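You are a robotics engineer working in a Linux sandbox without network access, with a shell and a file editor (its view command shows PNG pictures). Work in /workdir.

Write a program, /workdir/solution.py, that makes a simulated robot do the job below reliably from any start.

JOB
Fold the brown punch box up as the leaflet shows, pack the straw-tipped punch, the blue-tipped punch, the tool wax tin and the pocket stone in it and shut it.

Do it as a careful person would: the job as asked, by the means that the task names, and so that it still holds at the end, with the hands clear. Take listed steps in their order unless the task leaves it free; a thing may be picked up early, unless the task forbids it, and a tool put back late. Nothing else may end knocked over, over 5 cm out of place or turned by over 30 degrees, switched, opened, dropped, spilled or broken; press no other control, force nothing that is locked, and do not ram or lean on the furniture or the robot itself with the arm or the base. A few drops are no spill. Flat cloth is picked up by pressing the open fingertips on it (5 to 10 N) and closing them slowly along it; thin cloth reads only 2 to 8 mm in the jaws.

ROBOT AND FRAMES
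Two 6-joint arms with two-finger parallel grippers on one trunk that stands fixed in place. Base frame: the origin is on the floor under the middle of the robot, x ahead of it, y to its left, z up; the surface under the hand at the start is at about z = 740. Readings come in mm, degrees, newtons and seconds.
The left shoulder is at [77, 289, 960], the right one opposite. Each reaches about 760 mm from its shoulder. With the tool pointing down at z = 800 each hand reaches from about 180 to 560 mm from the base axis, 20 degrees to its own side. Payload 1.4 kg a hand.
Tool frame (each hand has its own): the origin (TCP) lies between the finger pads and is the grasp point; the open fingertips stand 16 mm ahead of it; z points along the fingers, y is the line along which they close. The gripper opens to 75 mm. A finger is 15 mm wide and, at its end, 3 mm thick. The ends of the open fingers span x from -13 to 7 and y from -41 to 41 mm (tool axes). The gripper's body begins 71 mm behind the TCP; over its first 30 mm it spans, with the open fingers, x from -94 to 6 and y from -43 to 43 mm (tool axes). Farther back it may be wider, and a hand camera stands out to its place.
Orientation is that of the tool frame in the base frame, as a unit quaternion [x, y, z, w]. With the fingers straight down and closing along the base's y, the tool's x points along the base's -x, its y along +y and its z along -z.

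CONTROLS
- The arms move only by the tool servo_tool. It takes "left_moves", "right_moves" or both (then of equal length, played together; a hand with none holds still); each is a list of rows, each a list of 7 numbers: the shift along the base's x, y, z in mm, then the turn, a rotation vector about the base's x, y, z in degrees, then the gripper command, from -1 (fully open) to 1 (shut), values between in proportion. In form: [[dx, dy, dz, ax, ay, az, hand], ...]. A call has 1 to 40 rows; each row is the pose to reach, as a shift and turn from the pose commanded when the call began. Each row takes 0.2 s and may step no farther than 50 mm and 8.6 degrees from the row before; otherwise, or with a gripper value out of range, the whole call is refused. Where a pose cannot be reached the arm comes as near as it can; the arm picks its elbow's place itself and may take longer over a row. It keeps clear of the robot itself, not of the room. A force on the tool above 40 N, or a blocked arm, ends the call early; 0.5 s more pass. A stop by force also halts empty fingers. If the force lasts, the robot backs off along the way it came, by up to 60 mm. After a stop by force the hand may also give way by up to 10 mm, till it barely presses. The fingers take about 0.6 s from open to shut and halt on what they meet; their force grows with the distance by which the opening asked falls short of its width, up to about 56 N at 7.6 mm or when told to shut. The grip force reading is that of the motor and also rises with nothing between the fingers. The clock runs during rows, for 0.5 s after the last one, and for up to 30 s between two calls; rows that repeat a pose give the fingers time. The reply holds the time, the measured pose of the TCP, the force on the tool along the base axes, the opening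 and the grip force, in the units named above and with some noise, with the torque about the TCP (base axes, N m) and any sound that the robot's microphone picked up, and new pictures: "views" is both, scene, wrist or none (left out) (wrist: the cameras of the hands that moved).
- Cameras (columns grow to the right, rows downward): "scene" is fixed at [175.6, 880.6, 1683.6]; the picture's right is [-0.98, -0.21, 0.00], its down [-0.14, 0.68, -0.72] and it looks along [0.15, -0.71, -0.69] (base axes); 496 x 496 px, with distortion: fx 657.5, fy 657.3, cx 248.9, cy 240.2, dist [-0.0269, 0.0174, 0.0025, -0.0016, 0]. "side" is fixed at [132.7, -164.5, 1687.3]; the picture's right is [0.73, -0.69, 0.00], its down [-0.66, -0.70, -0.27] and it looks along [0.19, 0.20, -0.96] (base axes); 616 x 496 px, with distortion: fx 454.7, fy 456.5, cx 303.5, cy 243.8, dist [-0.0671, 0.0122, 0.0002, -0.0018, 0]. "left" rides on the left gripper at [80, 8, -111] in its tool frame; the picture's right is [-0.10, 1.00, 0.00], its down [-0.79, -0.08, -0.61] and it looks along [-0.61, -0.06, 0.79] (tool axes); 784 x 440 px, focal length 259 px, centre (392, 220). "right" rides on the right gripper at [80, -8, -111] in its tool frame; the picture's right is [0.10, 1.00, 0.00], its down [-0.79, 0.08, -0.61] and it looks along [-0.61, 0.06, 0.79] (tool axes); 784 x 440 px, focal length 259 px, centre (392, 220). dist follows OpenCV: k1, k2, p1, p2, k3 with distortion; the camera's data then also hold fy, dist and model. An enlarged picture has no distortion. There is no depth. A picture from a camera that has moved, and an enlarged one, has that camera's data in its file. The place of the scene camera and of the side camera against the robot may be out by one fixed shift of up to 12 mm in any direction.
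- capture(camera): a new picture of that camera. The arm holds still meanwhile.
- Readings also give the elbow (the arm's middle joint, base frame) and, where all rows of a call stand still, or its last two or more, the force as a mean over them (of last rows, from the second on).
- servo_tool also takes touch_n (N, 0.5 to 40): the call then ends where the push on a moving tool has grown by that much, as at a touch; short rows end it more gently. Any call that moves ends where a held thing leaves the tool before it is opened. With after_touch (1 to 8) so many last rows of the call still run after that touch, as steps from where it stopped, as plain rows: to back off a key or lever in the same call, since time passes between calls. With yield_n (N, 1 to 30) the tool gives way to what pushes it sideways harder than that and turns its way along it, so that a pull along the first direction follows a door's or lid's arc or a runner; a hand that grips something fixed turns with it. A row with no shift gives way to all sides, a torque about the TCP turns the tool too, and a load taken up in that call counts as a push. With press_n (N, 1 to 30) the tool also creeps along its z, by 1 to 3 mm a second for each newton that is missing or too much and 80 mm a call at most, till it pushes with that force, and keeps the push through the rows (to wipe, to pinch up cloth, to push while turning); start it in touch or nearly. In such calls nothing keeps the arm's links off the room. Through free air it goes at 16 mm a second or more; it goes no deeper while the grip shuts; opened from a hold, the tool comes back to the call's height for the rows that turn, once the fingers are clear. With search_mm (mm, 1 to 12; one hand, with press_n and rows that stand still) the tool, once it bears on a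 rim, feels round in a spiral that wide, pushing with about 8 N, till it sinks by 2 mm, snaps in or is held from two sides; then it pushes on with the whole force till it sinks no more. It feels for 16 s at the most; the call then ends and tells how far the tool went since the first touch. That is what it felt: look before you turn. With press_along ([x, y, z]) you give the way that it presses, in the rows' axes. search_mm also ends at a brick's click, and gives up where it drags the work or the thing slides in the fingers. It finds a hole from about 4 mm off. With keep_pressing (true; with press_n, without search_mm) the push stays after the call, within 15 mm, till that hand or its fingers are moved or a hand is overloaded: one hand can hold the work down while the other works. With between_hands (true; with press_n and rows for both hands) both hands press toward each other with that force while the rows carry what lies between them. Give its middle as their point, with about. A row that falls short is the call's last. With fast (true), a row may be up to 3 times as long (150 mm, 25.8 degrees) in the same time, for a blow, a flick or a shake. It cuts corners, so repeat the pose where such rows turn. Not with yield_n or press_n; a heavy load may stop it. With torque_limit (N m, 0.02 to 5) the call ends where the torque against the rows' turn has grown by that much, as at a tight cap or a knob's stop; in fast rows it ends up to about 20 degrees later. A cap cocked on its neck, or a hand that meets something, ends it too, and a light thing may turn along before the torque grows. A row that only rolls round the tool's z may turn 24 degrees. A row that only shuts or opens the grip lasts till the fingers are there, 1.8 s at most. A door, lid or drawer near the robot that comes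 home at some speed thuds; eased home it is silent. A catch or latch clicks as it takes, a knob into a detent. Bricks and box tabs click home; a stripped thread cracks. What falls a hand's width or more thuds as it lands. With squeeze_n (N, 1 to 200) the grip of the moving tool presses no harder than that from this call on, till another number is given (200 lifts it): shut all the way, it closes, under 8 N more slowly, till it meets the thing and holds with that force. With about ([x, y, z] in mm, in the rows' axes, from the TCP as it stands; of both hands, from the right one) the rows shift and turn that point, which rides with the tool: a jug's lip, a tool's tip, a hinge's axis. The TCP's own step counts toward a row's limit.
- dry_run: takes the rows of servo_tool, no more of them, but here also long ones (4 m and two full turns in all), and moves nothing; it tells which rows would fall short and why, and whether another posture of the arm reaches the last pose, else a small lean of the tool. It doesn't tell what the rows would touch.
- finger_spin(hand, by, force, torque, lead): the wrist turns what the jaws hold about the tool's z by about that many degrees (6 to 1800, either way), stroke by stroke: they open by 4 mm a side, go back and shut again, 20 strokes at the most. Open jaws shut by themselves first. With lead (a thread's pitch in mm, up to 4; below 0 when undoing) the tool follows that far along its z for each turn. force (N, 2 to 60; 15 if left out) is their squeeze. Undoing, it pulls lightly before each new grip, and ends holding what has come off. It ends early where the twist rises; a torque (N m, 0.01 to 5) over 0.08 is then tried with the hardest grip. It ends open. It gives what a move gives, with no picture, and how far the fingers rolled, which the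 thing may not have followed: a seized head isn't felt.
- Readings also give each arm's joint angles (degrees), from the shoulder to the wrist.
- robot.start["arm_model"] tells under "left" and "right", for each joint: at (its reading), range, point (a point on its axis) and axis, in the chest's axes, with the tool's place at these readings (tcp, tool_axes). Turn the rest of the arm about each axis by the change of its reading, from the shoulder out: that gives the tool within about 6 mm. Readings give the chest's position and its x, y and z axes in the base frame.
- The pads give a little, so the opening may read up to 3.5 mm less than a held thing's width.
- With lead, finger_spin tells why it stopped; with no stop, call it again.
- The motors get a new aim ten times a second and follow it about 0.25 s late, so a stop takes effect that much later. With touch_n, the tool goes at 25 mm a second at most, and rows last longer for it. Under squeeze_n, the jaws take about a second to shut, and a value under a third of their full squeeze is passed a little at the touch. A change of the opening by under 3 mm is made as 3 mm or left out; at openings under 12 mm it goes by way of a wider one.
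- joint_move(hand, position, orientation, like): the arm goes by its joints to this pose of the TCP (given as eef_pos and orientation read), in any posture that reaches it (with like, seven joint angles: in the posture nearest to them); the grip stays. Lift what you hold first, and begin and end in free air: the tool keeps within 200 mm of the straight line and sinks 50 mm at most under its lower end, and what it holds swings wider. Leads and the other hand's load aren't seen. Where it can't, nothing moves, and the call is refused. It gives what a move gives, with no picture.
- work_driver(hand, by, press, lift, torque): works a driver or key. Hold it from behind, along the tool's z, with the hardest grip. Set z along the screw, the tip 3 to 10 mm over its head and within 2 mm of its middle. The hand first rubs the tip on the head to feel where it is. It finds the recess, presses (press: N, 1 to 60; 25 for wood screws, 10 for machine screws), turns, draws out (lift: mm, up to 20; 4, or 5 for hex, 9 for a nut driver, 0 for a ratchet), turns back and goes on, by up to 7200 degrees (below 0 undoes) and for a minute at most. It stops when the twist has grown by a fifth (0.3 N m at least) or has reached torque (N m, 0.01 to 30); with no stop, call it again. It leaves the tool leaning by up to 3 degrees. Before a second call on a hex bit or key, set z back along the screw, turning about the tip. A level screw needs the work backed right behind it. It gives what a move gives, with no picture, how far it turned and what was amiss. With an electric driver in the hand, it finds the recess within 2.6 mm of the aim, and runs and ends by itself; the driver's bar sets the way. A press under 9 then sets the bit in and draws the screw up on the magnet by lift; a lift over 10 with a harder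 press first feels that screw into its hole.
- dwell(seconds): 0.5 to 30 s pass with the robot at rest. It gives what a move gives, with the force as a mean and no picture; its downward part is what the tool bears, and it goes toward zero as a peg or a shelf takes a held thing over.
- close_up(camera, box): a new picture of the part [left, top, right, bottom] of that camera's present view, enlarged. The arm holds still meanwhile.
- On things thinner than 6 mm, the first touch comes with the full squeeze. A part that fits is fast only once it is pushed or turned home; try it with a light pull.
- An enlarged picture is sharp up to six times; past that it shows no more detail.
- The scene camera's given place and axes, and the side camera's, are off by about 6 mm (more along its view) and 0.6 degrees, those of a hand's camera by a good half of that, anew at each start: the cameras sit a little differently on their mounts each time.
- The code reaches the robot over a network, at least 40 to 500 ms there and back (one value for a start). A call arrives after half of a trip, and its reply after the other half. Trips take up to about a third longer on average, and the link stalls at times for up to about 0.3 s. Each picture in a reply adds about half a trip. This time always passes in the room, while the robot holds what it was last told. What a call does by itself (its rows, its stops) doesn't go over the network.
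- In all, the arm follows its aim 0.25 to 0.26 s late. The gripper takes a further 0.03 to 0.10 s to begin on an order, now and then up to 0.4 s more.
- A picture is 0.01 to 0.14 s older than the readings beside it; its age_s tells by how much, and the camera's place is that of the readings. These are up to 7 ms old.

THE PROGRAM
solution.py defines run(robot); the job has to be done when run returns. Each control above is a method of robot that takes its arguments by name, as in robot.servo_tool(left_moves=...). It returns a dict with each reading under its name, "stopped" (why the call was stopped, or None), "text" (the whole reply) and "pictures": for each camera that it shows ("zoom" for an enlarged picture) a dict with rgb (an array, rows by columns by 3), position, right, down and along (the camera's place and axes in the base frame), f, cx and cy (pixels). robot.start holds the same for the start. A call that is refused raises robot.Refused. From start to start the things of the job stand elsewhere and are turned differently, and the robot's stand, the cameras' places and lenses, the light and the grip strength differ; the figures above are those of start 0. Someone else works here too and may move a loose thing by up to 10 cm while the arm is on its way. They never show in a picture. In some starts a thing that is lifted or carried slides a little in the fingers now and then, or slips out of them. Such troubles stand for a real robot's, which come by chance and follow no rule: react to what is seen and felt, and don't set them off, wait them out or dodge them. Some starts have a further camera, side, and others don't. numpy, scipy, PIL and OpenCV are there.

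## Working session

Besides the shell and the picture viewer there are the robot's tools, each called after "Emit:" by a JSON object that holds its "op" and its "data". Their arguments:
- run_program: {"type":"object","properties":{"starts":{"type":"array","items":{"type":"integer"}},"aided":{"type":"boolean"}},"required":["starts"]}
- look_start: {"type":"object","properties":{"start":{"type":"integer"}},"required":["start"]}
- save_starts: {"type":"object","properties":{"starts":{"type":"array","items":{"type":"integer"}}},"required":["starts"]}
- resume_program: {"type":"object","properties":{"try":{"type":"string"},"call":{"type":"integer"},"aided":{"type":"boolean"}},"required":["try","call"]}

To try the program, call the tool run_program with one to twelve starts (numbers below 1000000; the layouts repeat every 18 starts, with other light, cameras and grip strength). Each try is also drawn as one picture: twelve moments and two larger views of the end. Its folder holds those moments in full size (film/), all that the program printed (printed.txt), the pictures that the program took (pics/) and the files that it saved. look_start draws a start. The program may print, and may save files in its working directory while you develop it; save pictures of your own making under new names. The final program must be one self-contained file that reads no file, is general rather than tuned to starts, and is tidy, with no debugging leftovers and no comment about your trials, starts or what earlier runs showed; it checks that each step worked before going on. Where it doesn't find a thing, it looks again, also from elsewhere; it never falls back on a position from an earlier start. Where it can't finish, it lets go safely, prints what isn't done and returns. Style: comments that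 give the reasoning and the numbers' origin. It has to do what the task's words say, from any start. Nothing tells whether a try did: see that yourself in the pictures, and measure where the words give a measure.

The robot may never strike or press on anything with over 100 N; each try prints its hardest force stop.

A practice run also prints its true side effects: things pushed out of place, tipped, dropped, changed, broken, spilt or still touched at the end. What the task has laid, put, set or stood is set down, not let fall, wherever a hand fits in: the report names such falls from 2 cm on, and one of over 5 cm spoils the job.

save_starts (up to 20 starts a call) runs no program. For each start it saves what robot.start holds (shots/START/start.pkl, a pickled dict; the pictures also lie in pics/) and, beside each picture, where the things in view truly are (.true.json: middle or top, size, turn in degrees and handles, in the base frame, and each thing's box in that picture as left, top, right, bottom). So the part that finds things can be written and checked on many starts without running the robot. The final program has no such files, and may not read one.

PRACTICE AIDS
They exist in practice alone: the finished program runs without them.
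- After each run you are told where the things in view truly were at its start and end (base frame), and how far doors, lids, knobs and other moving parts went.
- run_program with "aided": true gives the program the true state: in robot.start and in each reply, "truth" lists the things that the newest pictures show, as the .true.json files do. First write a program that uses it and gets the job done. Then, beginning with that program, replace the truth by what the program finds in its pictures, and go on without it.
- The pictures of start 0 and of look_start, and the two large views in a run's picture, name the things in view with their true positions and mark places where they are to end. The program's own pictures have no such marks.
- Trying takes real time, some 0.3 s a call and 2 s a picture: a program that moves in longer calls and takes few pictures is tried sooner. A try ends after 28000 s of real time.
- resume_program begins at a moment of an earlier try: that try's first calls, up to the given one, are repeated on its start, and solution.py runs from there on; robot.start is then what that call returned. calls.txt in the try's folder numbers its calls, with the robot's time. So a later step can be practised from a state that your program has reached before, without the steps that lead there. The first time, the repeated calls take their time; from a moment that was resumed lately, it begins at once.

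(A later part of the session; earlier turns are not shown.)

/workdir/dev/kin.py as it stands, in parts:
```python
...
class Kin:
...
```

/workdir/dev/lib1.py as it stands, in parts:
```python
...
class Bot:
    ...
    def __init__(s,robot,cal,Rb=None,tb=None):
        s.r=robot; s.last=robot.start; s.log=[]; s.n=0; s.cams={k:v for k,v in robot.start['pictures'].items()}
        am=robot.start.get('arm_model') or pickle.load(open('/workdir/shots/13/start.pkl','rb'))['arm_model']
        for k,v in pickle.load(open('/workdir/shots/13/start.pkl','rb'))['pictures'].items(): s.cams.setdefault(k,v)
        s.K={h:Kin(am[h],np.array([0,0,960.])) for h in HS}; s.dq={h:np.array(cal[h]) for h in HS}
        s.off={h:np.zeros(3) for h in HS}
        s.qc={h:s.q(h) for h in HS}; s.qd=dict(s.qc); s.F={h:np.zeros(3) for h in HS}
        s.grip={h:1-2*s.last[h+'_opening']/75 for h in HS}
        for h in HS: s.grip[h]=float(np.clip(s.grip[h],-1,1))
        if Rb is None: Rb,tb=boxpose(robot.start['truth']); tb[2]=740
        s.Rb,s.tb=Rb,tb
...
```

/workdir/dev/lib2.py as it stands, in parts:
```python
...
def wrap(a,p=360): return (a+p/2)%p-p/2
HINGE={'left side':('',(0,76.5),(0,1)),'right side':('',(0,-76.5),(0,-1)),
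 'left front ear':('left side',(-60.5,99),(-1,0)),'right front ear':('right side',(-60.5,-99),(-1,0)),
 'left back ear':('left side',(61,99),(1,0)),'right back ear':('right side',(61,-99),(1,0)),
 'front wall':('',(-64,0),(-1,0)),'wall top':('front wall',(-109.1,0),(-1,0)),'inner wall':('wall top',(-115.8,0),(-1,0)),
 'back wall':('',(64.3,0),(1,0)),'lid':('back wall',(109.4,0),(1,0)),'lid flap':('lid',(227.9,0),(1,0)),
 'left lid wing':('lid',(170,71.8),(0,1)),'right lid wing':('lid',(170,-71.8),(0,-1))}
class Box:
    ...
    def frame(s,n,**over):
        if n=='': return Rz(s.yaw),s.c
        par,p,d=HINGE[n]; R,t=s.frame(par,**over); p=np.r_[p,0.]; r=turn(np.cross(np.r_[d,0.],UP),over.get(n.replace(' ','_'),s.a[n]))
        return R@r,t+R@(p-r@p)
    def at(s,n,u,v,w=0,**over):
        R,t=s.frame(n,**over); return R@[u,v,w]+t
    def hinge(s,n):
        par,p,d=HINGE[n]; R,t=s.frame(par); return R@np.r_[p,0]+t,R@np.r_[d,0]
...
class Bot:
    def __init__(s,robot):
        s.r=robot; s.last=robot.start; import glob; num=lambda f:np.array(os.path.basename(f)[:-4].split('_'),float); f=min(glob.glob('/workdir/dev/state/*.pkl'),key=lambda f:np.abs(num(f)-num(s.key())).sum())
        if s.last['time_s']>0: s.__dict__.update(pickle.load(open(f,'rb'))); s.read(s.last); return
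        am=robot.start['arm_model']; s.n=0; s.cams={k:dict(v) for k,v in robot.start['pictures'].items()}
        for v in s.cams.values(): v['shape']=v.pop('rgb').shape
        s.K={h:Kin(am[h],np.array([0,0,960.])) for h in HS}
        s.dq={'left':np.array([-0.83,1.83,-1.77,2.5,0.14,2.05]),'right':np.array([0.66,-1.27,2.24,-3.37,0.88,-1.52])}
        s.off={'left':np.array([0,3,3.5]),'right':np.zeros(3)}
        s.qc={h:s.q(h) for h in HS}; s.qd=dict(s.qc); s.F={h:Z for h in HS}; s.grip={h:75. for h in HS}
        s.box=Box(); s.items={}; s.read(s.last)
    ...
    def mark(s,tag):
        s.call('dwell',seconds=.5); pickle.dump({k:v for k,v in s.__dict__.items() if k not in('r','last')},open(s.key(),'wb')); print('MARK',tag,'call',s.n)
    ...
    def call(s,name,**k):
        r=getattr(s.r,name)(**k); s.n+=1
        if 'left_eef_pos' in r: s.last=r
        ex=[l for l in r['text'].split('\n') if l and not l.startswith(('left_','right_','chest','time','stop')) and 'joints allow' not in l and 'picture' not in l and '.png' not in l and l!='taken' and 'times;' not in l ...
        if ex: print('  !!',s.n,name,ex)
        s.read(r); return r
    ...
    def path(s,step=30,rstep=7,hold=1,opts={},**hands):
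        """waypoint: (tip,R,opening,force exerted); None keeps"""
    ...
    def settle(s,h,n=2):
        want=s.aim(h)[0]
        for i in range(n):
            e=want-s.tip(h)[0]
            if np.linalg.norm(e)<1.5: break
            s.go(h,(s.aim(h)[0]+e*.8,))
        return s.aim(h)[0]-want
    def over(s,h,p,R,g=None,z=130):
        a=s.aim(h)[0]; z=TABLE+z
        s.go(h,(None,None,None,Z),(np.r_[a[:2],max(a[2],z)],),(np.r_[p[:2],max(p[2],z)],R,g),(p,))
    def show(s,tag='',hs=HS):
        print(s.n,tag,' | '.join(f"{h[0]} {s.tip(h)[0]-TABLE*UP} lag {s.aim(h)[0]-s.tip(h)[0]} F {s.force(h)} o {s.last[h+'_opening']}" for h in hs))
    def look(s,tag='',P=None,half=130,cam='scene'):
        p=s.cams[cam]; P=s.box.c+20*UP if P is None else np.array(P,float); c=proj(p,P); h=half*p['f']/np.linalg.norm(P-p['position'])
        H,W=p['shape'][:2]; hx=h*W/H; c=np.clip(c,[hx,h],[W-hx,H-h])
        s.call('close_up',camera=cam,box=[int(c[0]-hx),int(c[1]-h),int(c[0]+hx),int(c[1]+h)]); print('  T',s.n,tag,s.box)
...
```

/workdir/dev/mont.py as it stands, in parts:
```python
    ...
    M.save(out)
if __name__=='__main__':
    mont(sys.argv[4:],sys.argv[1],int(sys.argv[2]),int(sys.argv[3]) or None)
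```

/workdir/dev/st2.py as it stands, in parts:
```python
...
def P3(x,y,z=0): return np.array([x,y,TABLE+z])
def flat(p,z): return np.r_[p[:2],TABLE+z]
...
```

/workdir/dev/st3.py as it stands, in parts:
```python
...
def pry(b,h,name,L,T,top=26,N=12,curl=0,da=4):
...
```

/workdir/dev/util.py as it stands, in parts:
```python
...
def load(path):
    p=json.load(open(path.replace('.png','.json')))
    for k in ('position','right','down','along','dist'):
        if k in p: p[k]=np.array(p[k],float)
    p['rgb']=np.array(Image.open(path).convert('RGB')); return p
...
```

Emit:
{"op": "resume_program", "data": {"try": "041_start13", "call": 229, "aided": true}}

```text
start 13: the program ran to its end; ended at 445 s after 22 calls; force stops 0; side effects: none; picture: runs/044_start13/film.png
truly, at the start (base frame, mm): brown punch box middle [360.0, -50.0, 741.0], turned -93.0 degrees; straw-tipped punch middle [471.0, 128.0, 749.0], turned -31.0 degrees; brown punch box inside top [361.0, -50.0, 743.0], turned -93.0 degrees; blue-tipped punch middle [395.0, 243.0, 748.0], turned -146.0 degrees; tool wax tin middle [406.0, -231.0, 749.0], turned -53.0 degrees; pocket stone middle [499.0, -212.0, 748.0], turned -100.0 degrees; brown punch box right side middle [354.0, -149.0, 741.0], turned to -0.0 degrees (shut 90.0, open 0.0); brown punch box left front ear middle [276.0, 54.0, 741.0], turned to -0.0 degrees (shut 90.0, open 0.0); brown punch box left side middle [365.0, 49.0, 741.0], turned to -0.0 degrees (shut 90.0, open 0.0); brown punch box right back ear middle [440.0, -154.0, 741.0], turned to 0.0 degrees (shut 90.0, open 0.0); brown punch box right front ear middle [265.0, -144.0, 741.0], turned to -0.0 degrees (shut 90.0, open 0.0); brown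 punch box left back ear middle [451.0, 44.0, 741.0], turned to 0.0 degrees (shut 90.0, open 0.0); brown punch box front wall middle [273.0, -45.0, 741.0], turned to -0.0 degrees (shut 90.0, open 0.0); brown punch box back wall middle [446.0, -55.0, 741.0], turned to -0.0 degrees (shut 90.0, open 0.0); brown punch box wall top middle [247.0, -44.0, 741.0], turned to -0.0 degrees (shut 90.0, open 0.0); brown punch box inner wall middle [222.0, -42.0, 741.0], turned to -0.0 degrees (shut 90.0, open 0.0)
truly, at the end (base frame, mm): brown punch box middle [385.0, -38.0, 741.0], turned 0.0 degrees; straw-tipped punch middle [528.0, 226.0, 749.0], turned -1.0 degrees; brown punch box inside top [385.0, -36.0, 743.0], turned 0.0 degrees; blue-tipped punch middle [537.0, 281.0, 748.0], turned -180.0 degrees; tool wax tin middle [505.0, -331.0, 749.0], turned -53.0 degrees; pocket stone middle [521.0, -241.0, 748.0], turned -179.0 degrees; brown punch box wall top middle [385.0, -99.0, 787.0], turned to 77.9 degrees (shut 90.0, open 0.0); brown punch box right back ear middle [436.0, 27.0, 764.0], turned to 80.4 degrees (shut 90.0, open 0.0); brown punch box left back ear middle [332.0, 28.0, 765.0], turned to 77.9 degrees (shut 90.0, open 0.0); brown punch box inner wall middle [385.0, -95.0, 766.0], turned to 101.0 degrees (shut 90.0, open 0.0); brown punch box front wall middle [385.0, -102.0, 764.0], turned to 89.5 degrees (shut 90.0, open 0.0); brown punch box back wall middle [384.0, 49.0, 741.0], turned to 0.0 degrees (shut 90.0, open 0.0); brown punch box right front ear middle [433.0, -99.0, 765.0], turned to 89.6 degrees (shut 90.0, open 0.0); brown punch box left front ear middle [336.0, -99.0, 765.0], turned to 89.6 degrees (shut 90.0, open 0.0); brown punch box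 right side middle [462.0, -38.0, 764.0], turned to 88.7 degrees (shut 90.0, open 0.0); brown punch box left side middle [308.0, -38.0, 764.0], turned to 88.6 degrees (shut 90.0, open 0.0)
truly, parts that move: brown punch box right side turns from 90 (shut) to 0 (open) degrees: -0 at the start, -0 to 90.4 on the way, 88.7 at the end; brown punch box left front ear turns from 90 (shut) to 0 (open) degrees: -0 at the start, -0 to 91 on the way, 89.6 at the end; brown punch box left side turns from 90 (shut) to 0 (open) degrees: -0 at the start, -0 to 90 on the way, 88.6 at the end; brown punch box right back ear turns from 90 (shut) to 0 (open) degrees: 0 at the start, 0 to 81.1 on the way, 80.4 at the end; brown punch box right front ear turns from 90 (shut) to 0 (open) degrees: -0 at the start, -0 to 95.1 on the way, 89.6 at the end; brown punch box left back ear turns from 90 (shut) to 0 (open) degrees: 0 at the start, 0 to 78.6 on the way, 77.9 at the end; brown punch box front wall turns from 90 (shut) to 0 (open) degrees: -0 at the start, -0 to 90.6 on the way, 89.5 at the end; brown punch box back wall turns from 90 (shut) to 0 (open) degrees: -0 at the start, -0.8 to 0.1 on the way, 0 at the end
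  T 237 down box [386. -31.] yaw 90 tilt 1 ls=88 rs=88 lfe=90 rfe=90 lbe=78 rbe=81 fw=90 wt=73 iw=108 bw=-1
  T 239 ask 4 o 8.6 gf 54.3 z 17.8 F [ 0.3  0.  14.9] 90.0 box [386. -31.] yaw 90 tilt 1 ls=88 rs=88 lfe=90 rfe=90 lbe=78 rbe=81 fw=90 wt=73 iw=108 bw=-1
  T 241 ask 7 o 9.0 gf 19.8 z 17.7 F [ 0.8  0.6 12.8] 89.8 box [386. -31.] yaw 90 tilt 1 ls=88 rs=88 lfe=90 rfe=90 lbe=78 rbe=81 fw=90 wt=73 iw=107
  T 243 ask 10 o 10.2 gf 6.1 z 2.9 F [-0.3 -0.7  7.5] 89.8 box [385. -36.] yaw 90 tilt 0 ls=89 rs=89 lfe=90 rfe=90 lbe=78 rbe=80 fw=90 wt=70 iw=109
  T 245 ask 13 o 13.4 gf 0.1 z 2.9 F [-0.3  0.6  8.8] 89.8 box [385. -36.] yaw 90 tilt 0 ls=89 rs=89 lfe=90 rfe=90 lbe=78 rbe=80 fw=90 wt=70 iw=109
  T 247 ask 9 o 9.3 gf 3.6 z 4.8 F [-4.6 -2.4  1. ] 89.7 box [384. -37.] yaw 90 tilt 0 ls=89 rs=89 lfe=90 rfe=90 lbe=78 rbe=80 fw=90 wt=78 iw=102
  T 249 ask 13 o 13.4 gf 0.0 z 4.4 F [0.6 0.6 0.6] 89.5 box [385. -38.] yaw 90 tilt 0 ls=89 rs=89 lfe=90 rfe=90 lbe=78 rbe=80 fw=90 wt=78 iw=101
  T 251 ask 17 o 17.3 gf 0.1 z 4.1 F [-0.1  0.3 -0.5] 89.5 box [385. -38.] yaw 90 tilt 0 ls=89 rs=89 lfe=90 rfe=90 lbe=78 rbe=80 fw=90 wt=78 iw=101
  T 253 ask 30 o 30.4 gf 0.1 z 3.9 F [0.4 0.1 1.2] 89.5 box [385. -38.] yaw 90 tilt 0 ls=89 rs=89 lfe=90 rfe=90 lbe=78 rbe=80 fw=90 wt=78 iw=101
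  T 256 free box [385. -38.] yaw 90 tilt 0 ls=89 rs=89 lfe=90 rfe=90 lbe=78 rbe=80 fw=90 wt=78 iw=101
MARK front call 257
```

```bash
cd /workdir; cat > solution.py <<'E'
import sys; sys.path.insert(0,'/workdir/dev')
from st3 import *
def run(robot):
    b=Bot(robot); B=b.box; h='right'
    b.go(h,(B.at('',-59,0,70),None,0)); b.go(h,(B.at('',-58,0,50),),step=8)
    for F in (3,6,10,15,20,26):
        b.go(h,(None,None,None,-F*UP),hold=3,step=8); b.cap(h,f'top{F}'); b.show('',[h])
    b.go(h,(None,None,None,Z),(B.at('',-59,0,100),)); b.cap(h,'free')
    b.go(h,(B.at('',-10,0,70),att(0,0)));b.cap(h,'view')
    b.call('close_up',camera='right',box=[250,100,450,212])
    b.mark('front')
E
```

```text
(no output)
```

Emit:
{"op": "resume_program", "data": {"try": "044_start13", "call": 257, "aided": true}}

```text
refused: call: 1 to 251 in that try
```

Emit:
{"op": "resume_program", "data": {"try": "044_start13", "call": 251, "aided": true}}

```text
start 13: the program ran to its end; ended at 465 s after 20 calls; force stops 0; side effects: none; picture: runs/045_start13/film.png
truly, at the start (base frame, mm): brown punch box middle [360.0, -50.0, 741.0], turned -93.0 degrees; straw-tipped punch middle [471.0, 128.0, 749.0], turned -31.0 degrees; brown punch box inside top [361.0, -50.0, 743.0], turned -93.0 degrees; blue-tipped punch middle [395.0, 243.0, 748.0], turned -146.0 degrees; tool wax tin middle [406.0, -231.0, 749.0], turned -53.0 degrees; pocket stone middle [499.0, -212.0, 748.0], turned -100.0 degrees; brown punch box right side middle [354.0, -149.0, 741.0], turned to -0.0 degrees (shut 90.0, open 0.0); brown punch box left front ear middle [276.0, 54.0, 741.0], turned to -0.0 degrees (shut 90.0, open 0.0); brown punch box left side middle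 [365.0, 49.0, 741.0], turned to -0.0 degrees (shut 90.0, open 0.0); brown punch box right back ear middle [440.0, -154.0, 741.0], turned to 0.0 degrees (shut 90.0, open 0.0); brown punch box right front ear middle [265.0, -144.0, 741.0], turned to -0.0 degrees (shut 90.0, open 0.0); brown punch box left back ear middle [451.0, 44.0, 741.0], turned to 0.0 degrees (shut 90.0, open 0.0); brown punch box front wall middle [273.0, -45.0, 741.0], turned to -0.0 degrees (shut 90.0, open 0.0); brown punch box back wall middle [446.0, -55.0, 741.0], turned to -0.0 degrees (shut 90.0, open 0.0); brown punch box wall top middle [247.0, -44.0, 741.0], turned to -0.0 degrees (shut 90.0, open 0.0); brown punch box inner wall middle [222.0, -42.0, 741.0], turned to -0.0 degrees (shut 90.0, open 0.0)
truly, at the end (base frame, mm): brown punch box middle [385.0, -38.0, 742.0], turned 0.0 degrees; straw-tipped punch middle [528.0, 226.0, 749.0], turned -1.0 degrees; brown punch box inside top [385.0, -37.0, 743.0], turned 0.0 degrees; blue-tipped punch middle [537.0, 281.0, 748.0], turned -180.0 degrees; tool wax tin middle [505.0, -331.0, 749.0], turned -53.0 degrees; pocket stone middle [521.0, -241.0, 748.0], turned -179.0 degrees; brown punch box wall top middle [385.0, -99.0, 787.0], turned to 84.0 degrees (shut 90.0, open 0.0); brown punch box right back ear middle [436.0, 27.0, 764.0], turned to 80.4 degrees (shut 90.0, open 0.0); brown punch box left back ear middle [332.0, 28.0, 764.0], turned to 77.9 degrees (shut 90.0, open 0.0); brown punch box inner wall middle [385.0, -96.0, 765.0], turned to 95.0 degrees (shut 90.0, open 0.0); brown punch box back wall middle [384.0, 48.0, 742.0], turned to -0.0 degrees (shut 90.0, open 0.0); brown punch box front wall middle [385.0,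 -103.0, 764.0], turned to 89.4 degrees (shut 90.0, open 0.0); brown punch box right side middle [462.0, -38.0, 764.0], turned to 88.9 degrees (shut 90.0, open 0.0); brown punch box left front ear middle [336.0, -99.0, 765.0], turned to 89.6 degrees (shut 90.0, open 0.0); brown punch box left side middle [308.0, -39.0, 764.0], turned to 88.9 degrees (shut 90.0, open 0.0); brown punch box lid middle [384.0, 130.0, 741.0], turned to 0.0 degrees (shut 90.0, open 0.0)
truly, parts that move: brown punch box right side turns from 90 (shut) to 0 (open) degrees: -0 at the start, -0 to 88.9 on the way, 88.9 at the end; brown punch box left front ear turns from 90 (shut) to 0 (open) degrees: -0 at the start, -0 to 89.6 on the way, 89.6 at the end; brown punch box left side turns from 90 (shut) to 0 (open) degrees: -0 at the start, -0 to 88.9 on the way, 88.9 at the end; brown punch box right back ear turns from 90 (shut) to 0 (open) degrees: 0 at the start, 0 to 80.7 on the way, 80.4 at the end; brown punch box right front ear turns from 90 (shut) to 0 (open) degrees: -0 at the start, -0 to -0 on the way, -0 at the end; brown punch box left back ear turns from 90 (shut) to 0 (open) degrees: 0 at the start, 0 to 78.2 on the way, 77.9 at the end; brown punch box front wall turns from 90 (shut) to 0 (open) degrees: -0 at the start, -0 to 90 on the way, 89.4 at the end; brown punch box back wall turns from 90 (shut) to 0 (open) degrees: -0 at the start, -0.8 to -0 on the way, -0 at the end
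  T 261 top3 box [385. -38.] yaw 90 tilt 0 ls=89 rs=89 lfe=90 rfe=90 lbe=78 rbe=80 fw=90 wt=78 iw=101
261  r [385.6 -92.6  63.7] lag [ -0.6  -3.4 -12.2] F [1.7 0.4 0.9] o 0.0
  T 263 top6 box [385. -38.] yaw 90 tilt 0 ls=89 rs=89 lfe=90 rfe=90 lbe=78 rbe=80 fw=90 wt=78 iw=101
263  r [386.  -94.   57.3] lag [-1.  -2.  -5.8] F [ 0.6 -0.7  0. ] o 0.0
  T 265 top10 box [385. -38.] yaw 90 tilt 0 ls=89 rs=89 lfe=90 rfe=90 lbe=78 rbe=80 fw=89 wt=80 iw=99
265  r [384.2 -95.7  48.6] lag [ 0.8 -0.3  2.9] F [-0.5 -0.7  1.2] o 0.0
  !! 266 servo_tool ['heard: click, click']
  T 267 top15 box [385. -38.] yaw 90 tilt 0 ls=89 rs=89 lfe=90 rfe=90 lbe=78 rbe=80 fw=89 wt=81 iw=98
267  r [384.5 -96.2  47.9] lag [0.5 0.2 3.6] F [0.5 0.4 7. ] o 0.0
  T 269 top20 box [385. -38.] yaw 90 tilt 0 ls=89 rs=89 lfe=90 rfe=90 lbe=78 rbe=80 fw=89 wt=81 iw=98
269  r [384.6 -96.7  47.2] lag [0.4 0.7 4.3] F [1.1 2.6 8.9] o 0.0
  T 271 top26 box [385. -38.] yaw 90 tilt 0 ls=89 rs=89 lfe=90 rfe=90 lbe=78 rbe=80 fw=89 wt=84 iw=95
271  r [385.  -96.5  45. ] lag [0.  0.5 6.5] F [ 0.   0.4 15.6] o 0.0
  T 273 free box [385. -38.] yaw 90 tilt 0 ls=89 rs=89 lfe=90 rfe=90 lbe=78 rbe=80 fw=89 wt=84 iw=95
  T 275 view box [385. -38.] yaw 90 tilt 0 ls=89 rs=89 lfe=90 rfe=90 lbe=78 rbe=80 fw=89 wt=84 iw=95
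MARK front call 277
```

```bash
cd /workdir; cat > dev/r3.py <<'E'
from lib2 import *
st=pickle.load(open('/workdir/shots/13/start.pkl','rb'))
K={h:Kin(st['arm_model'][h],np.array([0,0,960.])) for h in HS}
def pose(B,name,th,beta,r=27,s=192,flip=1):
    sv=np.sign(HINGE[name][1][1]); o={name.replace(' ','_'):th}; R,t=B.frame(name,**o)
    S=R[:,0]; e=R[:,1]*sv; z=-(np.cos(np.radians(beta))*S+np.sin(np.radians(beta))*e); x=(-np.cos(np.radians(beta))*e+np.sin(np.radians(beta))*S)*flip
    return B.at(name,s,sv*(71.8+r),**o),np.c_[x,np.cross(z,x),z]
def ik(h,p,R,q=None):
    best=None
    for q0 in ([q] if q is not None else [[-20 if h=='left' else 20,30,90,50,90,j] for j in(-100,0,100)]):
        qq,e=K[h].ik(p-R@TIP,R,q0,False); qq[5]=wrap(qq[5]) if q is None else qq[5]
        if e<1 and (best is None): best=qq
    return best
if __name__=='__main__':
  for c,yaw in (((385,-38),90),((350,-38),90),((350,0),110),((350,0),70),((380,0),130)):
   for eps in (50,66):
    B=Box(); B.c=np.r_[c,741.5]; B.yaw=yaw; B.a['back wall']=50; B.a['lid']=eps-50
    for name in ('left lid wing','right lid wing'):
        out=[]
        for th in (0,40,80,120,158):
            q=ik('left',*pose(B,name,th,22)); out.append('--' if q is None else f'{q[2]:.0f}/{q[3]:.0f}/{q[4]:.0f}/{q[5]:.0f}')
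        print(c,yaw,eps,name[:5],out)
E
cd dev; python3 r3.py
```

```text
(385, -38) 90 50 left  ['173/-21/77/-128', '148/12/86/-86', '121/36/79/-57', '99/54/67/-34', '89/64/55/-14']
(385, -38) 90 50 right ['--', '--', '65/65/72/-56', '105/32/78/-85', '134/1/73/-120']
(385, -38) 90 66 left  ['158/4/94/-124', '131/29/99/-81', '103/52/91/-49', '82/68/80/-24', '77/73/68/-1']
(385, -38) 90 66 right ['--', '--', '33/86/86/-48', '88/48/93/-80', '121/18/90/-118']
(350, -38) 90 50 left  ['178/-17/84/-120', '153/13/90/-79', '128/35/80/-52', '108/50/67/-31', '100/58/55/-12']
(350, -38) 90 50 right ['14/103/49/-5', '42/85/61/-29', '79/59/72/-53', '114/29/79/-82', '142/-1/75/-117']
(350, -38) 90 66 left  ['161/7/98/-116', '134/30/101/-74', '109/50/92/-45', '92/64/79/-21', '89/67/67/1']
(350, -38) 90 66 right ['--', '--', '56/76/86/-46', '97/45/94/-77', '128/17/92/-114']
(350, 0) 110 50 left  ['172/-8/121/-76', '150/18/107/-46', '134/32/88/-26', '126/38/69/-8', '128/37/53/9']
(350, 0) 110 50 right ['91/58/47/7', '90/58/60/-16', '105/45/74/-38', '129/24/86/-63', '155/-4/91/-94']
(350, 0) 110 66 left  ['153/18/116/-78', '129/38/107/-46', '112/51/93/-23', '106/55/78/-1', '112/51/65/20']
(350, 0) 110 66 right ['81/67/60/19', '71/73/72/-7', '83/63/86/-31', '109/44/97/-58', '136/19/102/-92']
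(350, 0) 70 50 left  ['158/14/46/172', '149/25/66/-128', '123/45/73/-89', '95/66/69/-61', '72/84/62/-39']
(350, 0) 70 50 right ['--', '--', '56/76/71/-77', '102/41/71/-110', '125/17/59/-149']
(350, 0) 70 66 left  ['159/16/67/-173', '144/28/87/-116', '117/48/89/-77', '90/68/83/-48', '71/82/74/-24']
(350, 0) 70 66 right ['--', '--', '47/81/87/-67', '96/45/88/-102', '123/21/78/-144']
(380, 0) 130 50 left  ['145/8/132/-49', '129/27/116/-22', '123/33/96/-1', '128/29/76/19', '141/15/59/42']
(380, 0) 130 50 right ['121/30/45/30', '112/40/61/5', '115/37/79/-16', '129/25/97/-39', '149/2/111/-66']
(380, 0) 130 66 left  ['128/31/121/-55', '107/49/109/-26', '98/56/94/-3', '103/52/79/20', '120/38/66/45']
(380, 0) 130 66 right ['107/46/58/38', '90/60/71/11', '89/60/86/-13', '104/48/100/-37', '128/28/110/-66']
```

```bash
cd /workdir; cat > dev/st4.py <<'E'
from st3 import *
def jaws(b,h,o,n=4,**k):
    b.call('servo_tool',**{h+'_moves':[[0,0,0,0,0,0,1-2*o/75]]*n},**k); b.grip[h]=o
def holdfront(b,F=12):
    B=b.box; h='right'; R=att(wrap(B.yaw-90,180)); p=B.at('',-60.6,0,20)
    b.over(h,p+45*UP,R,34,z=80); e=b.settle(h); b.go(h,(p+e,),step=12); jaws(b,h,0,squeeze_n=40); b.go(h,(None,None,None,-F*UP))
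def slide(b,c,yaw,F=12):
    B=b.box; h='right'; b.go(h,(None,None,None,Z))
    for it in range(2):
        p,R=b.aim(h); d=np.r_[c-B.c[:2],0]; dy=wrap(yaw-B.yaw)
        b.go(h,*[(B.c+d*k+Rz(dy*k)@(p-B.c),Rz(dy*k)@R) for k in np.linspace(0,1,5 if it==0 else 2)[1:]],step=12,hold=2); b.cap(h,'slid')
    b.go(h,(None,None,None,-F*UP))
def back(b):
    B=b.box; h='left'; H,out=B.hinge('back wall'); yaw=wrap(az(out)-90,180)
    pry(b,h,'back wall',200,1.3,top=28,N=6,da=4); b.mark('pried')
    def W(bw,lid,s,lean,F,w=-3.5):
        o=dict(back_wall=bw,lid=lid); R,t=B.frame('lid' if s>109 else 'back wall',**o)
        return (R@[s,0,w]+t,att(yaw,lean,out),0,F*R[:,2])
    b.go(h,(flat(H+out*225,30),att(yaw,55,out)),step=15); b.go(h,(flat(H+out*210,7),),(flat(H+out*182,7),),step=8)
    b.go(h,W(12,2,245,55,0),W(25,6,240,55,.8),W(40,12,235,55,1),W(55,22,220,55,1.3),step=12); b.cap(h,'half')
    b.go(h,W(70,22,180,55,2),W(80,20,140,55,3),W(88,16,112,55,5),W(90,16,100,55,7.5),step=10,hold=4); b.cap(h,'up'); b.show('',[h])
    b.go(h,W(90,16,100,60,0,-20),W(90,0,105,62,0,-130),step=12); b.go(h,(b.aim(h)[0]+out*30+UP*150,att(yaw,30,out))); b.cap(h,'free'); b.look()
def wpose(B,name,th,beta=22,r=27,s=192,up=0):
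    sv=np.sign(HINGE[name][1][1]); o={name.replace(' ','_'):th}; R,t=B.frame(name,**o); c,n=np.cos(np.radians(beta)),np.sin(np.radians(beta))
    S=R[:,0]; e=R[:,1]*sv; z=-(c*S+n*e); x=-c*e+n*S
    return B.at(name,s,sv*(71.8+r),**o)-z*up,np.c_[x,np.cross(z,x),z]
def wing(b,name,top=158):
    B=b.box; h='left'; a=B.a[name]; p,R=wpose(B,name,a,up=50)
    b.over(h,p,R,40,z=250); e=b.settle(h); b.cap(h,'before')
    W=lambda th,**k:(wpose(B,name,th,**k)[0]+e,wpose(B,name,th,**k)[1])
    b.go(h,W(a),step=12); jaws(b,h,0,squeeze_n=200); b.cap(h,'pinched')
    import copy; B=copy.deepcopy(B)
    for x0,x1 in ((a,90),(90,135),(135,top)):
        b.go(h,*[W(x) for x in np.linspace(x0,x1,7)],step=8,hold=2); b.cap(h,f'roll {x1}'); b.show('',[h])
    b.go(h,*[W(x) for x in np.linspace(top,92,7)],step=8,hold=2); jaws(b,h,22); b.go(h,W(92,up=75),step=15); b.cap(h,'rest')
E
cat > solution.py <<'E'
import sys; sys.path.insert(0,'/workdir/dev')
from st4 import *
def run(robot):
    b=Bot(robot); B=b.box; b.n=271
    b.over('left',P3(385,260,120),att(0))
    holdfront(b); back(b); b.mark('back')
    slide(b,np.array([370,0]),120); b.mark('slid')
E
```

```text
(no output)
```

Emit:
{"op": "resume_program", "data": {"try": "045_start13", "call": 271, "aided": true}}

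```text
start 13: the program ran to its end; ended at 526 s after 38 calls; force stops 0; side effects: punch box front is still touched; punch box inner is still touched; picture: runs/046_start13/film.png
truly, at the start (base frame, mm): brown punch box middle [360.0, -50.0, 741.0], turned -93.0 degrees; straw-tipped punch middle [471.0, 128.0, 749.0], turned -31.0 degrees; brown punch box inside top [361.0, -50.0, 743.0], turned -93.0 degrees; blue-tipped punch middle [395.0, 243.0, 748.0], turned -146.0 degrees; tool wax tin middle [406.0, -231.0, 749.0], turned -53.0 degrees; pocket stone middle [499.0, -212.0, 748.0], turned -100.0 degrees; brown punch box right side middle [354.0, -149.0, 741.0], turned to -0.0 degrees (shut 90.0, open 0.0); brown punch box left front ear middle [276.0, 54.0, 741.0], turned to -0.0 degrees (shut 90.0, open 0.0); brown punch box left side middle [365.0, 49.0, 741.0], turned to -0.0 degrees (shut 90.0, open 0.0); brown punch box right back ear middle [440.0, -154.0, 741.0], turned to 0.0 degrees (shut 90.0, open 0.0); brown punch box right front ear middle [265.0, -144.0, 741.0], turned to -0.0 degrees (shut 90.0, open 0.0); brown punch box left back ear middle [451.0, 44.0, 741.0], turned to 0.0 degrees (shut 90.0, open 0.0); brown punch box front wall middle [273.0, -45.0, 741.0], turned to -0.0 degrees (shut 90.0, open 0.0); brown punch box back wall middle [446.0, -55.0, 741.0], turned to -0.0 degrees (shut 90.0, open 0.0); brown punch box wall top middle [247.0, -44.0, 741.0], turned to -0.0 degrees (shut 90.0, open 0.0); brown punch box inner wall middle [222.0, -42.0, 741.0], turned to -0.0 degrees (shut 90.0, open 0.0)
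truly, at the end (base frame, mm): brown punch box middle [373.0, 0.0, 742.0], turned 30.0 degrees; straw-tipped punch middle [528.0, 226.0, 749.0], turned -1.0 degrees; brown punch box inside top [372.0, 1.0, 743.0], turned 30.0 degrees; blue-tipped punch middle [537.0, 281.0, 748.0], turned -180.0 degrees; tool wax tin middle [505.0, -331.0, 749.0], turned -53.0 degrees; pocket stone middle [521.0, -241.0, 748.0], turned -179.0 degrees; brown punch box wall top middle [403.0, -54.0, 787.0], turned to 84.6 degrees (shut 90.0, open 0.0); brown punch box inner wall middle [402.0, -51.0, 765.0], turned to 96.0 degrees (shut 90.0, open 0.0); brown punch box front wall middle [405.0, -56.0, 764.0], turned to 89.5 degrees (shut 90.0, open 0.0); brown punch box left front ear middle [361.0, -77.0, 765.0], turned to 89.6 degrees (shut 90.0, open 0.0); brown punch box right front ear middle [445.0, -30.0, 765.0], turned to 89.6 degrees (shut 90.0, open 0.0); brown punch box left side middle [306.0, -38.0, 764.0], turned to 88.9 degrees (shut 90.0, open 0.0); brown punch box right side middle [440.0, 37.0, 764.0], turned to 88.9 degrees (shut 90.0, open 0.0); brown punch box left back ear middle [295.0, 31.0, 765.0], turned to 77.9 degrees (shut 90.0, open 0.0); brown punch box right back ear middle [386.0, 82.0, 765.0], turned to 80.4 degrees (shut 90.0, open 0.0); brown punch box back wall middle [330.0, 75.0, 742.0], turned to -0.4 degrees (shut 90.0, open 0.0)
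truly, parts that move: brown punch box right side turns from 90 (shut) to 0 (open) degrees: -0 at the start, -0 to 88.9 on the way, 88.9 at the end; brown punch box left front ear turns from 90 (shut) to 0 (open) degrees: -0 at the start, -0 to 89.6 on the way, 89.6 at the end; brown punch box left side turns from 90 (shut) to 0 (open) degrees: -0 at the start, -0 to 88.9 on the way, 88.9 at the end; brown punch box right back ear turns from 90 (shut) to 0 (open) degrees: 0 at the start, 0 to 80.4 on the way, 80.4 at the end; brown punch box right front ear turns from 90 (shut) to 0 (open) degrees: -0 at the start, -0 to 89.6 on the way, 89.6 at the end; brown punch box left back ear turns from 90 (shut) to 0 (open) degrees: 0 at the start, 0 to 77.9 on the way, 77.9 at the end; brown punch box front wall turns from 90 (shut) to 0 (open) degrees: -0 at the start, -0 to 89.6 on the way, 89.5 at the end; brown punch box back wall turns from 90 (shut) to 0 (open) degrees: -0 at the start, -0.8 to -0 on the way, -0.4 at the end
  T 288 pry [(9, 199), (13, 199), (16, 199), (19, 199), (22, 198), (29, 179)] F=1.3 box [385. -38.] yaw 90 tilt 0 ls=89 rs=89 lfe=90 rfe=90 lbe=78 rbe=80 fw=90 wt=84 iw=96 lf=1
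  T 290 pried box [385. -38.] yaw 90 tilt 0 ls=89 rs=89 lfe=90 rfe=90 lbe=78 rbe=80 fw=90 wt=84 iw=96 lf=1
MARK pried call 291
  T 295 half box [385. -38.] yaw 90 tilt 0 ls=89 rs=89 lfe=90 rfe=90 lbe=78 rbe=80 fw=90 wt=84 iw=96 bw=-1 lf=1
  T 297 up box [385. -38.] yaw 90 tilt 0 ls=89 rs=89 lfe=90 rfe=90 lbe=78 rbe=80 fw=90 wt=85 iw=96 bw=-1 lf=1
297  l [384.2  14.1  52.8] lag [  0.8  15.7 -15.6] F [-0.3  0.2  1. ] o 0.0
  T 300 free box [385. -38.] yaw 90 tilt 0 ls=89 rs=89 lfe=90 rfe=90 lbe=78 rbe=80 fw=90 wt=85 iw=96 bw=-1 lf=1
  T 301  box [385. -38.] yaw 90 tilt 0 ls=89 rs=89 lfe=90 rfe=90 lbe=78 rbe=80 fw=90 wt=85 iw=96 bw=-1 lf=1
MARK back call 302
  T 305 slid box [373.  -1.] yaw 120 tilt 0 ls=89 rs=89 lfe=90 rfe=90 lbe=78 rbe=80 fw=90 wt=85 iw=96 lf=1
  T 307 slid box [373.   0.] yaw 120 tilt 0 ls=89 rs=89 lfe=90 rfe=90 lbe=78 rbe=80 fw=90 wt=85 iw=96 lf=1
MARK slid call 309
```

```bash
cd /workdir; cat >> dev/st4.py <<'E'
def back(b):
    B=b.box; h='left'; H,out=B.hinge('back wall'); yaw=wrap(az(out)-90,180)
    def W(bw,lid,s,lean,F,w=-3.5):
        o=dict(back_wall=bw,lid=lid); R,t=B.frame('lid' if s>109 else 'back wall',**o)
        return (R@[s,0,w]+t,att(yaw,lean,out),0,F*R[:,2])
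    b.over(h,flat(H+out*225,30),att(yaw,55,out),0); p0=b.aim('right')[0]
    b.go('right',(None,None,None,Z),(p0+35*UP,),step=10,hold=3); b.cap(h,'lifted'); b.look(half=200)
    b.go(h,(flat(H+out*215,8),),(flat(H+out*178,8),),step=10); b.go(h,W(10,2,243,55,0),step=10)
    b.go('right',(p0,),(None,None,None,-12*UP),step=10); b.cap(h,'under')
    b.go(h,W(25,6,240,55,.8),W(40,12,235,55,1),W(55,22,220,55,1.3),step=12); b.cap(h,'half')
    b.go(h,W(70,22,180,55,2),W(80,20,140,55,3),W(88,16,112,55,5),W(90,16,100,55,7.5),step=10,hold=4); b.cap(h,'up'); b.show('',[h])
    b.go(h,W(90,16,100,60,0,-20),W(90,0,105,62,0,-130),step=12); b.go(h,(b.aim(h)[0]+out*30+UP*150,att(yaw,30,out))); b.cap(h,'free'); b.look()
E
cat > solution.py <<'E'
import sys; sys.path.insert(0,'/workdir/dev')
from st4 import *
def run(robot):
    b=Bot(robot); B=b.box; b.n=271
    b.over('left',P3(385,260,120),att(0))
    holdfront(b); back(b); b.mark('back')
    slide(b,np.array([370,0]),120); b.mark('slid')
    wing(b,'left lid wing'); wing(b,'right lid wing'); b.look(); b.mark('wings')
E
```

```text
(no output)
```

Emit:
{"op": "resume_program", "data": {"try": "045_start13", "call": 271, "aided": true}}

```text
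start 13: the program crashed; ended at 525 s after 36 calls; force stops 0; side effects: punch box front is still touched; punch box inner is still touched; picture: runs/047_start13/film.png
truly, at the start (base frame, mm): brown punch box middle [360.0, -50.0, 741.0], turned -93.0 degrees; straw-tipped punch middle [471.0, 128.0, 749.0], turned -31.0 degrees; brown punch box inside top [361.0, -50.0, 743.0], turned -93.0 degrees; blue-tipped punch middle [395.0, 243.0, 748.0], turned -146.0 degrees; tool wax tin middle [406.0, -231.0, 749.0], turned -53.0 degrees; pocket stone middle [499.0, -212.0, 748.0], turned -100.0 degrees; brown punch box right side middle [354.0, -149.0, 741.0], turned to -0.0 degrees (shut 90.0, open 0.0); brown punch box left front ear middle [276.0, 54.0, 741.0], turned to -0.0 degrees (shut 90.0, open 0.0); brown punch box left side middle [365.0, 49.0, 741.0], turned to -0.0 degrees (shut 90.0, open 0.0); brown punch box right back ear middle [440.0, -154.0, 741.0], turned to 0.0 degrees (shut 90.0, open 0.0); brown punch box right front ear middle [265.0, -144.0, 741.0], turned to -0.0 degrees (shut 90.0, open 0.0); brown punch box left back ear middle [451.0, 44.0, 741.0], turned to 0.0 degrees (shut 90.0, open 0.0); brown punch box front wall middle [273.0, -45.0, 741.0], turned to -0.0 degrees (shut 90.0, open 0.0); brown punch box back wall middle [446.0, -55.0, 741.0], turned to -0.0 degrees (shut 90.0, open 0.0); brown punch box wall top middle [247.0, -44.0, 741.0], turned to -0.0 degrees (shut 90.0, open 0.0); brown punch box inner wall middle [222.0, -42.0, 741.0], turned to -0.0 degrees (shut 90.0, open 0.0)
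truly, at the end (base frame, mm): brown punch box middle [372.0, 2.0, 741.0], turned 30.0 degrees; straw-tipped punch middle [528.0, 226.0, 749.0], turned -1.0 degrees; brown punch box inside top [371.0, 4.0, 743.0], turned 30.0 degrees; blue-tipped punch middle [537.0, 281.0, 748.0], turned -180.0 degrees; tool wax tin middle [505.0, -331.0, 749.0], turned -53.0 degrees; pocket stone middle [521.0, -241.0, 748.0], turned -179.0 degrees; brown punch box wall top middle [402.0, -51.0, 787.0], turned to 84.7 degrees (shut 90.0, open 0.0); brown punch box inner wall middle [401.0, -48.0, 765.0], turned to 95.8 degrees (shut 90.0, open 0.0); brown punch box front wall middle [404.0, -53.0, 764.0], turned to 89.6 degrees (shut 90.0, open 0.0); brown punch box left front ear middle [360.0, -75.0, 765.0], turned to 89.6 degrees (shut 90.0, open 0.0); brown punch box right front ear middle [444.0, -26.0, 764.0], turned to 89.6 degrees (shut 90.0, open 0.0); brown punch box left lid wing middle [230.0, 71.0, 803.0], turned to 0.0 degrees (shut 90.0, open 0.0); brown punch box left side middle [305.0, -36.0, 764.0], turned to 89.0 degrees (shut 90.0, open 0.0); brown punch box right side middle [439.0, 41.0, 764.0], turned to 89.0 degrees (shut 90.0, open 0.0); brown punch box lid flap middle [294.0, 137.0, 873.0], turned to 1.2 degrees (shut 90.0, open 0.0); brown punch box left back ear middle [294.0, 33.0, 764.0], turned to 78.7 degrees (shut 90.0, open 0.0)
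truly, parts that move: brown punch box right side turns from 90 (shut) to 0 (open) degrees: -0 at the start, -0 to 89 on the way, 89 at the end; brown punch box left front ear turns from 90 (shut) to 0 (open) degrees: -0 at the start, -0 to 90 on the way, 89.6 at the end; brown punch box left side turns from 90 (shut) to 0 (open) degrees: -0 at the start, -0 to 89 on the way, 89 at the end; brown punch box right back ear turns from 90 (shut) to 0 (open) degrees: 0 at the start, 0 to 85.1 on the way, 81.2 at the end; brown punch box right front ear turns from 90 (shut) to 0 (open) degrees: -0 at the start, -0 to 89.8 on the way, 89.6 at the end; brown punch box left back ear turns from 90 (shut) to 0 (open) degrees: 0 at the start, 0 to 85.1 on the way, 78.7 at the end; brown punch box front wall turns from 90 (shut) to 0 (open) degrees: -0 at the start, -0 to 90.5 on the way, 89.6 at the end; brown punch box back wall turns from 90 (shut) to 0 (open) degrees: -0 at the start, -0.2 to 11.4 on the way, 4 at the end
=80 fw=90 wt=84 iw=96
  T 282  box [381. -40.] yaw 91 tilt 1 ls=89 rs=89 lfe=90 rfe=90 lbe=78 rbe=80 fw=90 wt=84 iw=96
  T 286 under box [384. -47.] yaw 90 tilt 0 ls=89 rs=89 lfe=90 rfe=90 lbe=78 rbe=80 fw=90 wt=85 iw=96 l=8 lf=1
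  T 288 half box [384. -47.] yaw 90 tilt 0 ls=89 rs=89 lfe=90 rfe=90 lbe=78 rbe=80 fw=90 wt=85 iw=96 l=67 lf=2
  T 290 up box [384. -47.] yaw 90 tilt 0 ls=89 rs=89 lfe=90 rfe=90 lbe=85 rbe=85 fw=90 wt=85 iw=96 bw=11 l=128 lf=1
290  l [384.5   4.7  59.5] lag [ -0.5  16.1 -22.3] F [0.1 1.3 2.2] o 0.0
  T 293 free box [384. -47.] yaw 90 tilt 0 ls=89 rs=89 lfe=90 rfe=90 lbe=79 rbe=81 fw=90 wt=85 iw=96 bw=4 l=67 lf=1
  T 294  box [384. -47.] yaw 90 tilt 0 ls=89 rs=89 lfe=90 rfe=90 lbe=79 rbe=81 fw=90 wt=85 iw=96 bw=4 l=67 lf=1
MARK back call 295
  T 298 slid box [372.   2.] yaw 120 tilt 0 ls=89 rs=89 lfe=90 rfe=90 lbe=79 rbe=81 fw=90 wt=85 iw=96 bw=4 l=67 lf=1
  T 300 slid box [372.   2.] yaw 120 tilt 0 ls=89 rs=89 lfe=90 rfe=90 lbe=79 rbe=81 fw=90 wt=85 iw=96 bw=4 l=67 lf=1
MARK slid call 302
  T 305 before box [372.   2.] yaw 120 tilt 0 ls=89 rs=89 lfe=90 rfe=90 lbe=79 rbe=81 fw=90 wt=85 iw=96 bw=4 l=67 lf=1
  !! 306 servo_tool ["left hand out of reach, approached as far as the arm can: row 1 (row 1: the arm would meet the robot's body; short by 9.0 mm and 0.0 degrees)"]
306 stop l [193.9  74.4 126. ] lag [0. 0. 0.] F [-0.2 -0.4  0.4] o 40.0 | r [402.3 -51.2  20.8] lag [0. 0. 0.] F [ 2.5  1.9 12.1] o 9.0
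[ 87.4  -1.3 139.7  31.7 117.8 -63.5] [34.7 54.6 71.5 55.3 89.1  7.2] [0.01, 0.02, 0.0] [-0.07, -0.02, -0.04]
  T 307  box [372.   2.] yaw 120 tilt 0 ls=89 rs=89 lfe=90 rfe=90 lbe=79 rbe=81 fw=90 wt=85 iw=96 bw=4 l=67 lf=1
Traceback (most recent call last):
  File "solution.py", line 8, in run
    wing(b,'left lid wing'); wing(b,'right lid wing'); b.look(); b.mark('wings')
    ~~~~^^^^^^^^^^^^^^^^^^^
  File "/workdir/dev/st4.py", line 31, in wing
    b.go(h,W(a),step=12); jaws(b,h,0,squeeze_n=200); b.cap(h,'pinched')
    ~~~~^^^^^^^^^^^^^^^^
  File "/workdir/dev/lib2.py", line 112, in go
    def go(s,h,*w,**k): return s.path(**{h:list(w)},**k)
                               ~~~~~~^^^^^^^^^^^^^^^^^^^
  File "/workdir/dev/lib2.py", line 110, in path
    raise RuntimeError('STOP '+str(r['stopped']))
RuntimeError: STOP None
```

```bash
cd /workdir; grep -E "over|rest" runs/035_start13/printed.txt | cut -c1-170 | head -20; cat > solution.py <<'E'
import sys; sys.path.insert(0,'/workdir/dev')
from st4 import *
def run(robot):
    b=Bot(robot); B=b.box; b.n=271
    b.over('left',P3(385,260,120),att(0))
    holdfront(b)
    def ear2(name,top,F):
        side=HINGE[name][0]; out=B.hinge(side)[1]
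        su,sv=HINGE[name][2][0],np.sign(HINGE[name][1][1]); H=B.at('',HINGE[name][1][0],sv*76.5); d=B.frame('')[0][:,0]*su; far=out[0]>0
        h='left'; sg=np.sign(np.cross(d,-out)[2]); j=J1(h,H); phi0=j+wrap(az(d)+sg*90-j,180)-sg*90
        lv=(out*.53+d*.85) if far else (out+d)*.707
        def W(a,w=4,z=0,f=0):
            e=d*np.cos(np.radians(a))-out*np.sin(np.radians(a)); n=-d*np.sin(np.radians(a))-out*np.cos(np.radians(a))
            return (flat(H+e*37-n*w,np.interp(a,[30,70],[14,27])+z),att(np.clip(phi0+sg*a,j-98,j+98),20,Y),0,f*n)
        a=B.a[name]; p,R=W(a,16,50)[:2]
        b.over(h,p,R,0,z=90); b.go(h,W(a,16),step=15)
        b.go(h,*[W(x,f=F) for x in np.linspace(a,top,10)],step=8); b.call('dwell',seconds=2); b.cap(h,'over'); b.show('',[h])
        b.go(h,*[W(x,8) for x in np.linspace(top,80,6)],W(80,8,60),step=10); b.cap(h,'rest')
    ear2('right back ear',157,2); ear2('left back ear',157,2); b.mark('ears')
    back(b); b.mark('back')
E
```

```text
  T 151 over box [386. -50.] yaw 90 tilt 1 ls=91 rs=83 lfe=-30 rfe=-40 lbe=-30 rbe=144 bw=-1
  T 153 rest box [386. -50.] yaw 90 tilt 0 ls=91 rs=83 lfe=-30 rfe=-40 lbe=-30 rbe=81
  T 158 over box [386. -50.] yaw 90 tilt 0 ls=82 rs=83 lfe=-30 rfe=-40 lbe=140 rbe=81
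  T 160 rest box [386. -50.] yaw 90 tilt 0 ls=82 rs=83 lfe=-30 rfe=-40 lbe=79 rbe=81
  T 168 over box [386. -50.] yaw 90 tilt 1 ls=82 rs=79 lfe=-30 rfe=142 lbe=79 rbe=81 bw=1
  T 170 rest box [386. -50.] yaw 90 tilt 0 ls=82 rs=82 lfe=-30 rfe=80 lbe=79 rbe=81
  T 175 over box [386. -50.] yaw 90 tilt 1 ls=83 rs=82 lfe=151 rfe=80 lbe=79 rbe=81 bw=1
  T 177 rest box [386. -50.] yaw 90 tilt 0 ls=83 rs=82 lfe=85 rfe=80 lbe=79 rbe=81
```

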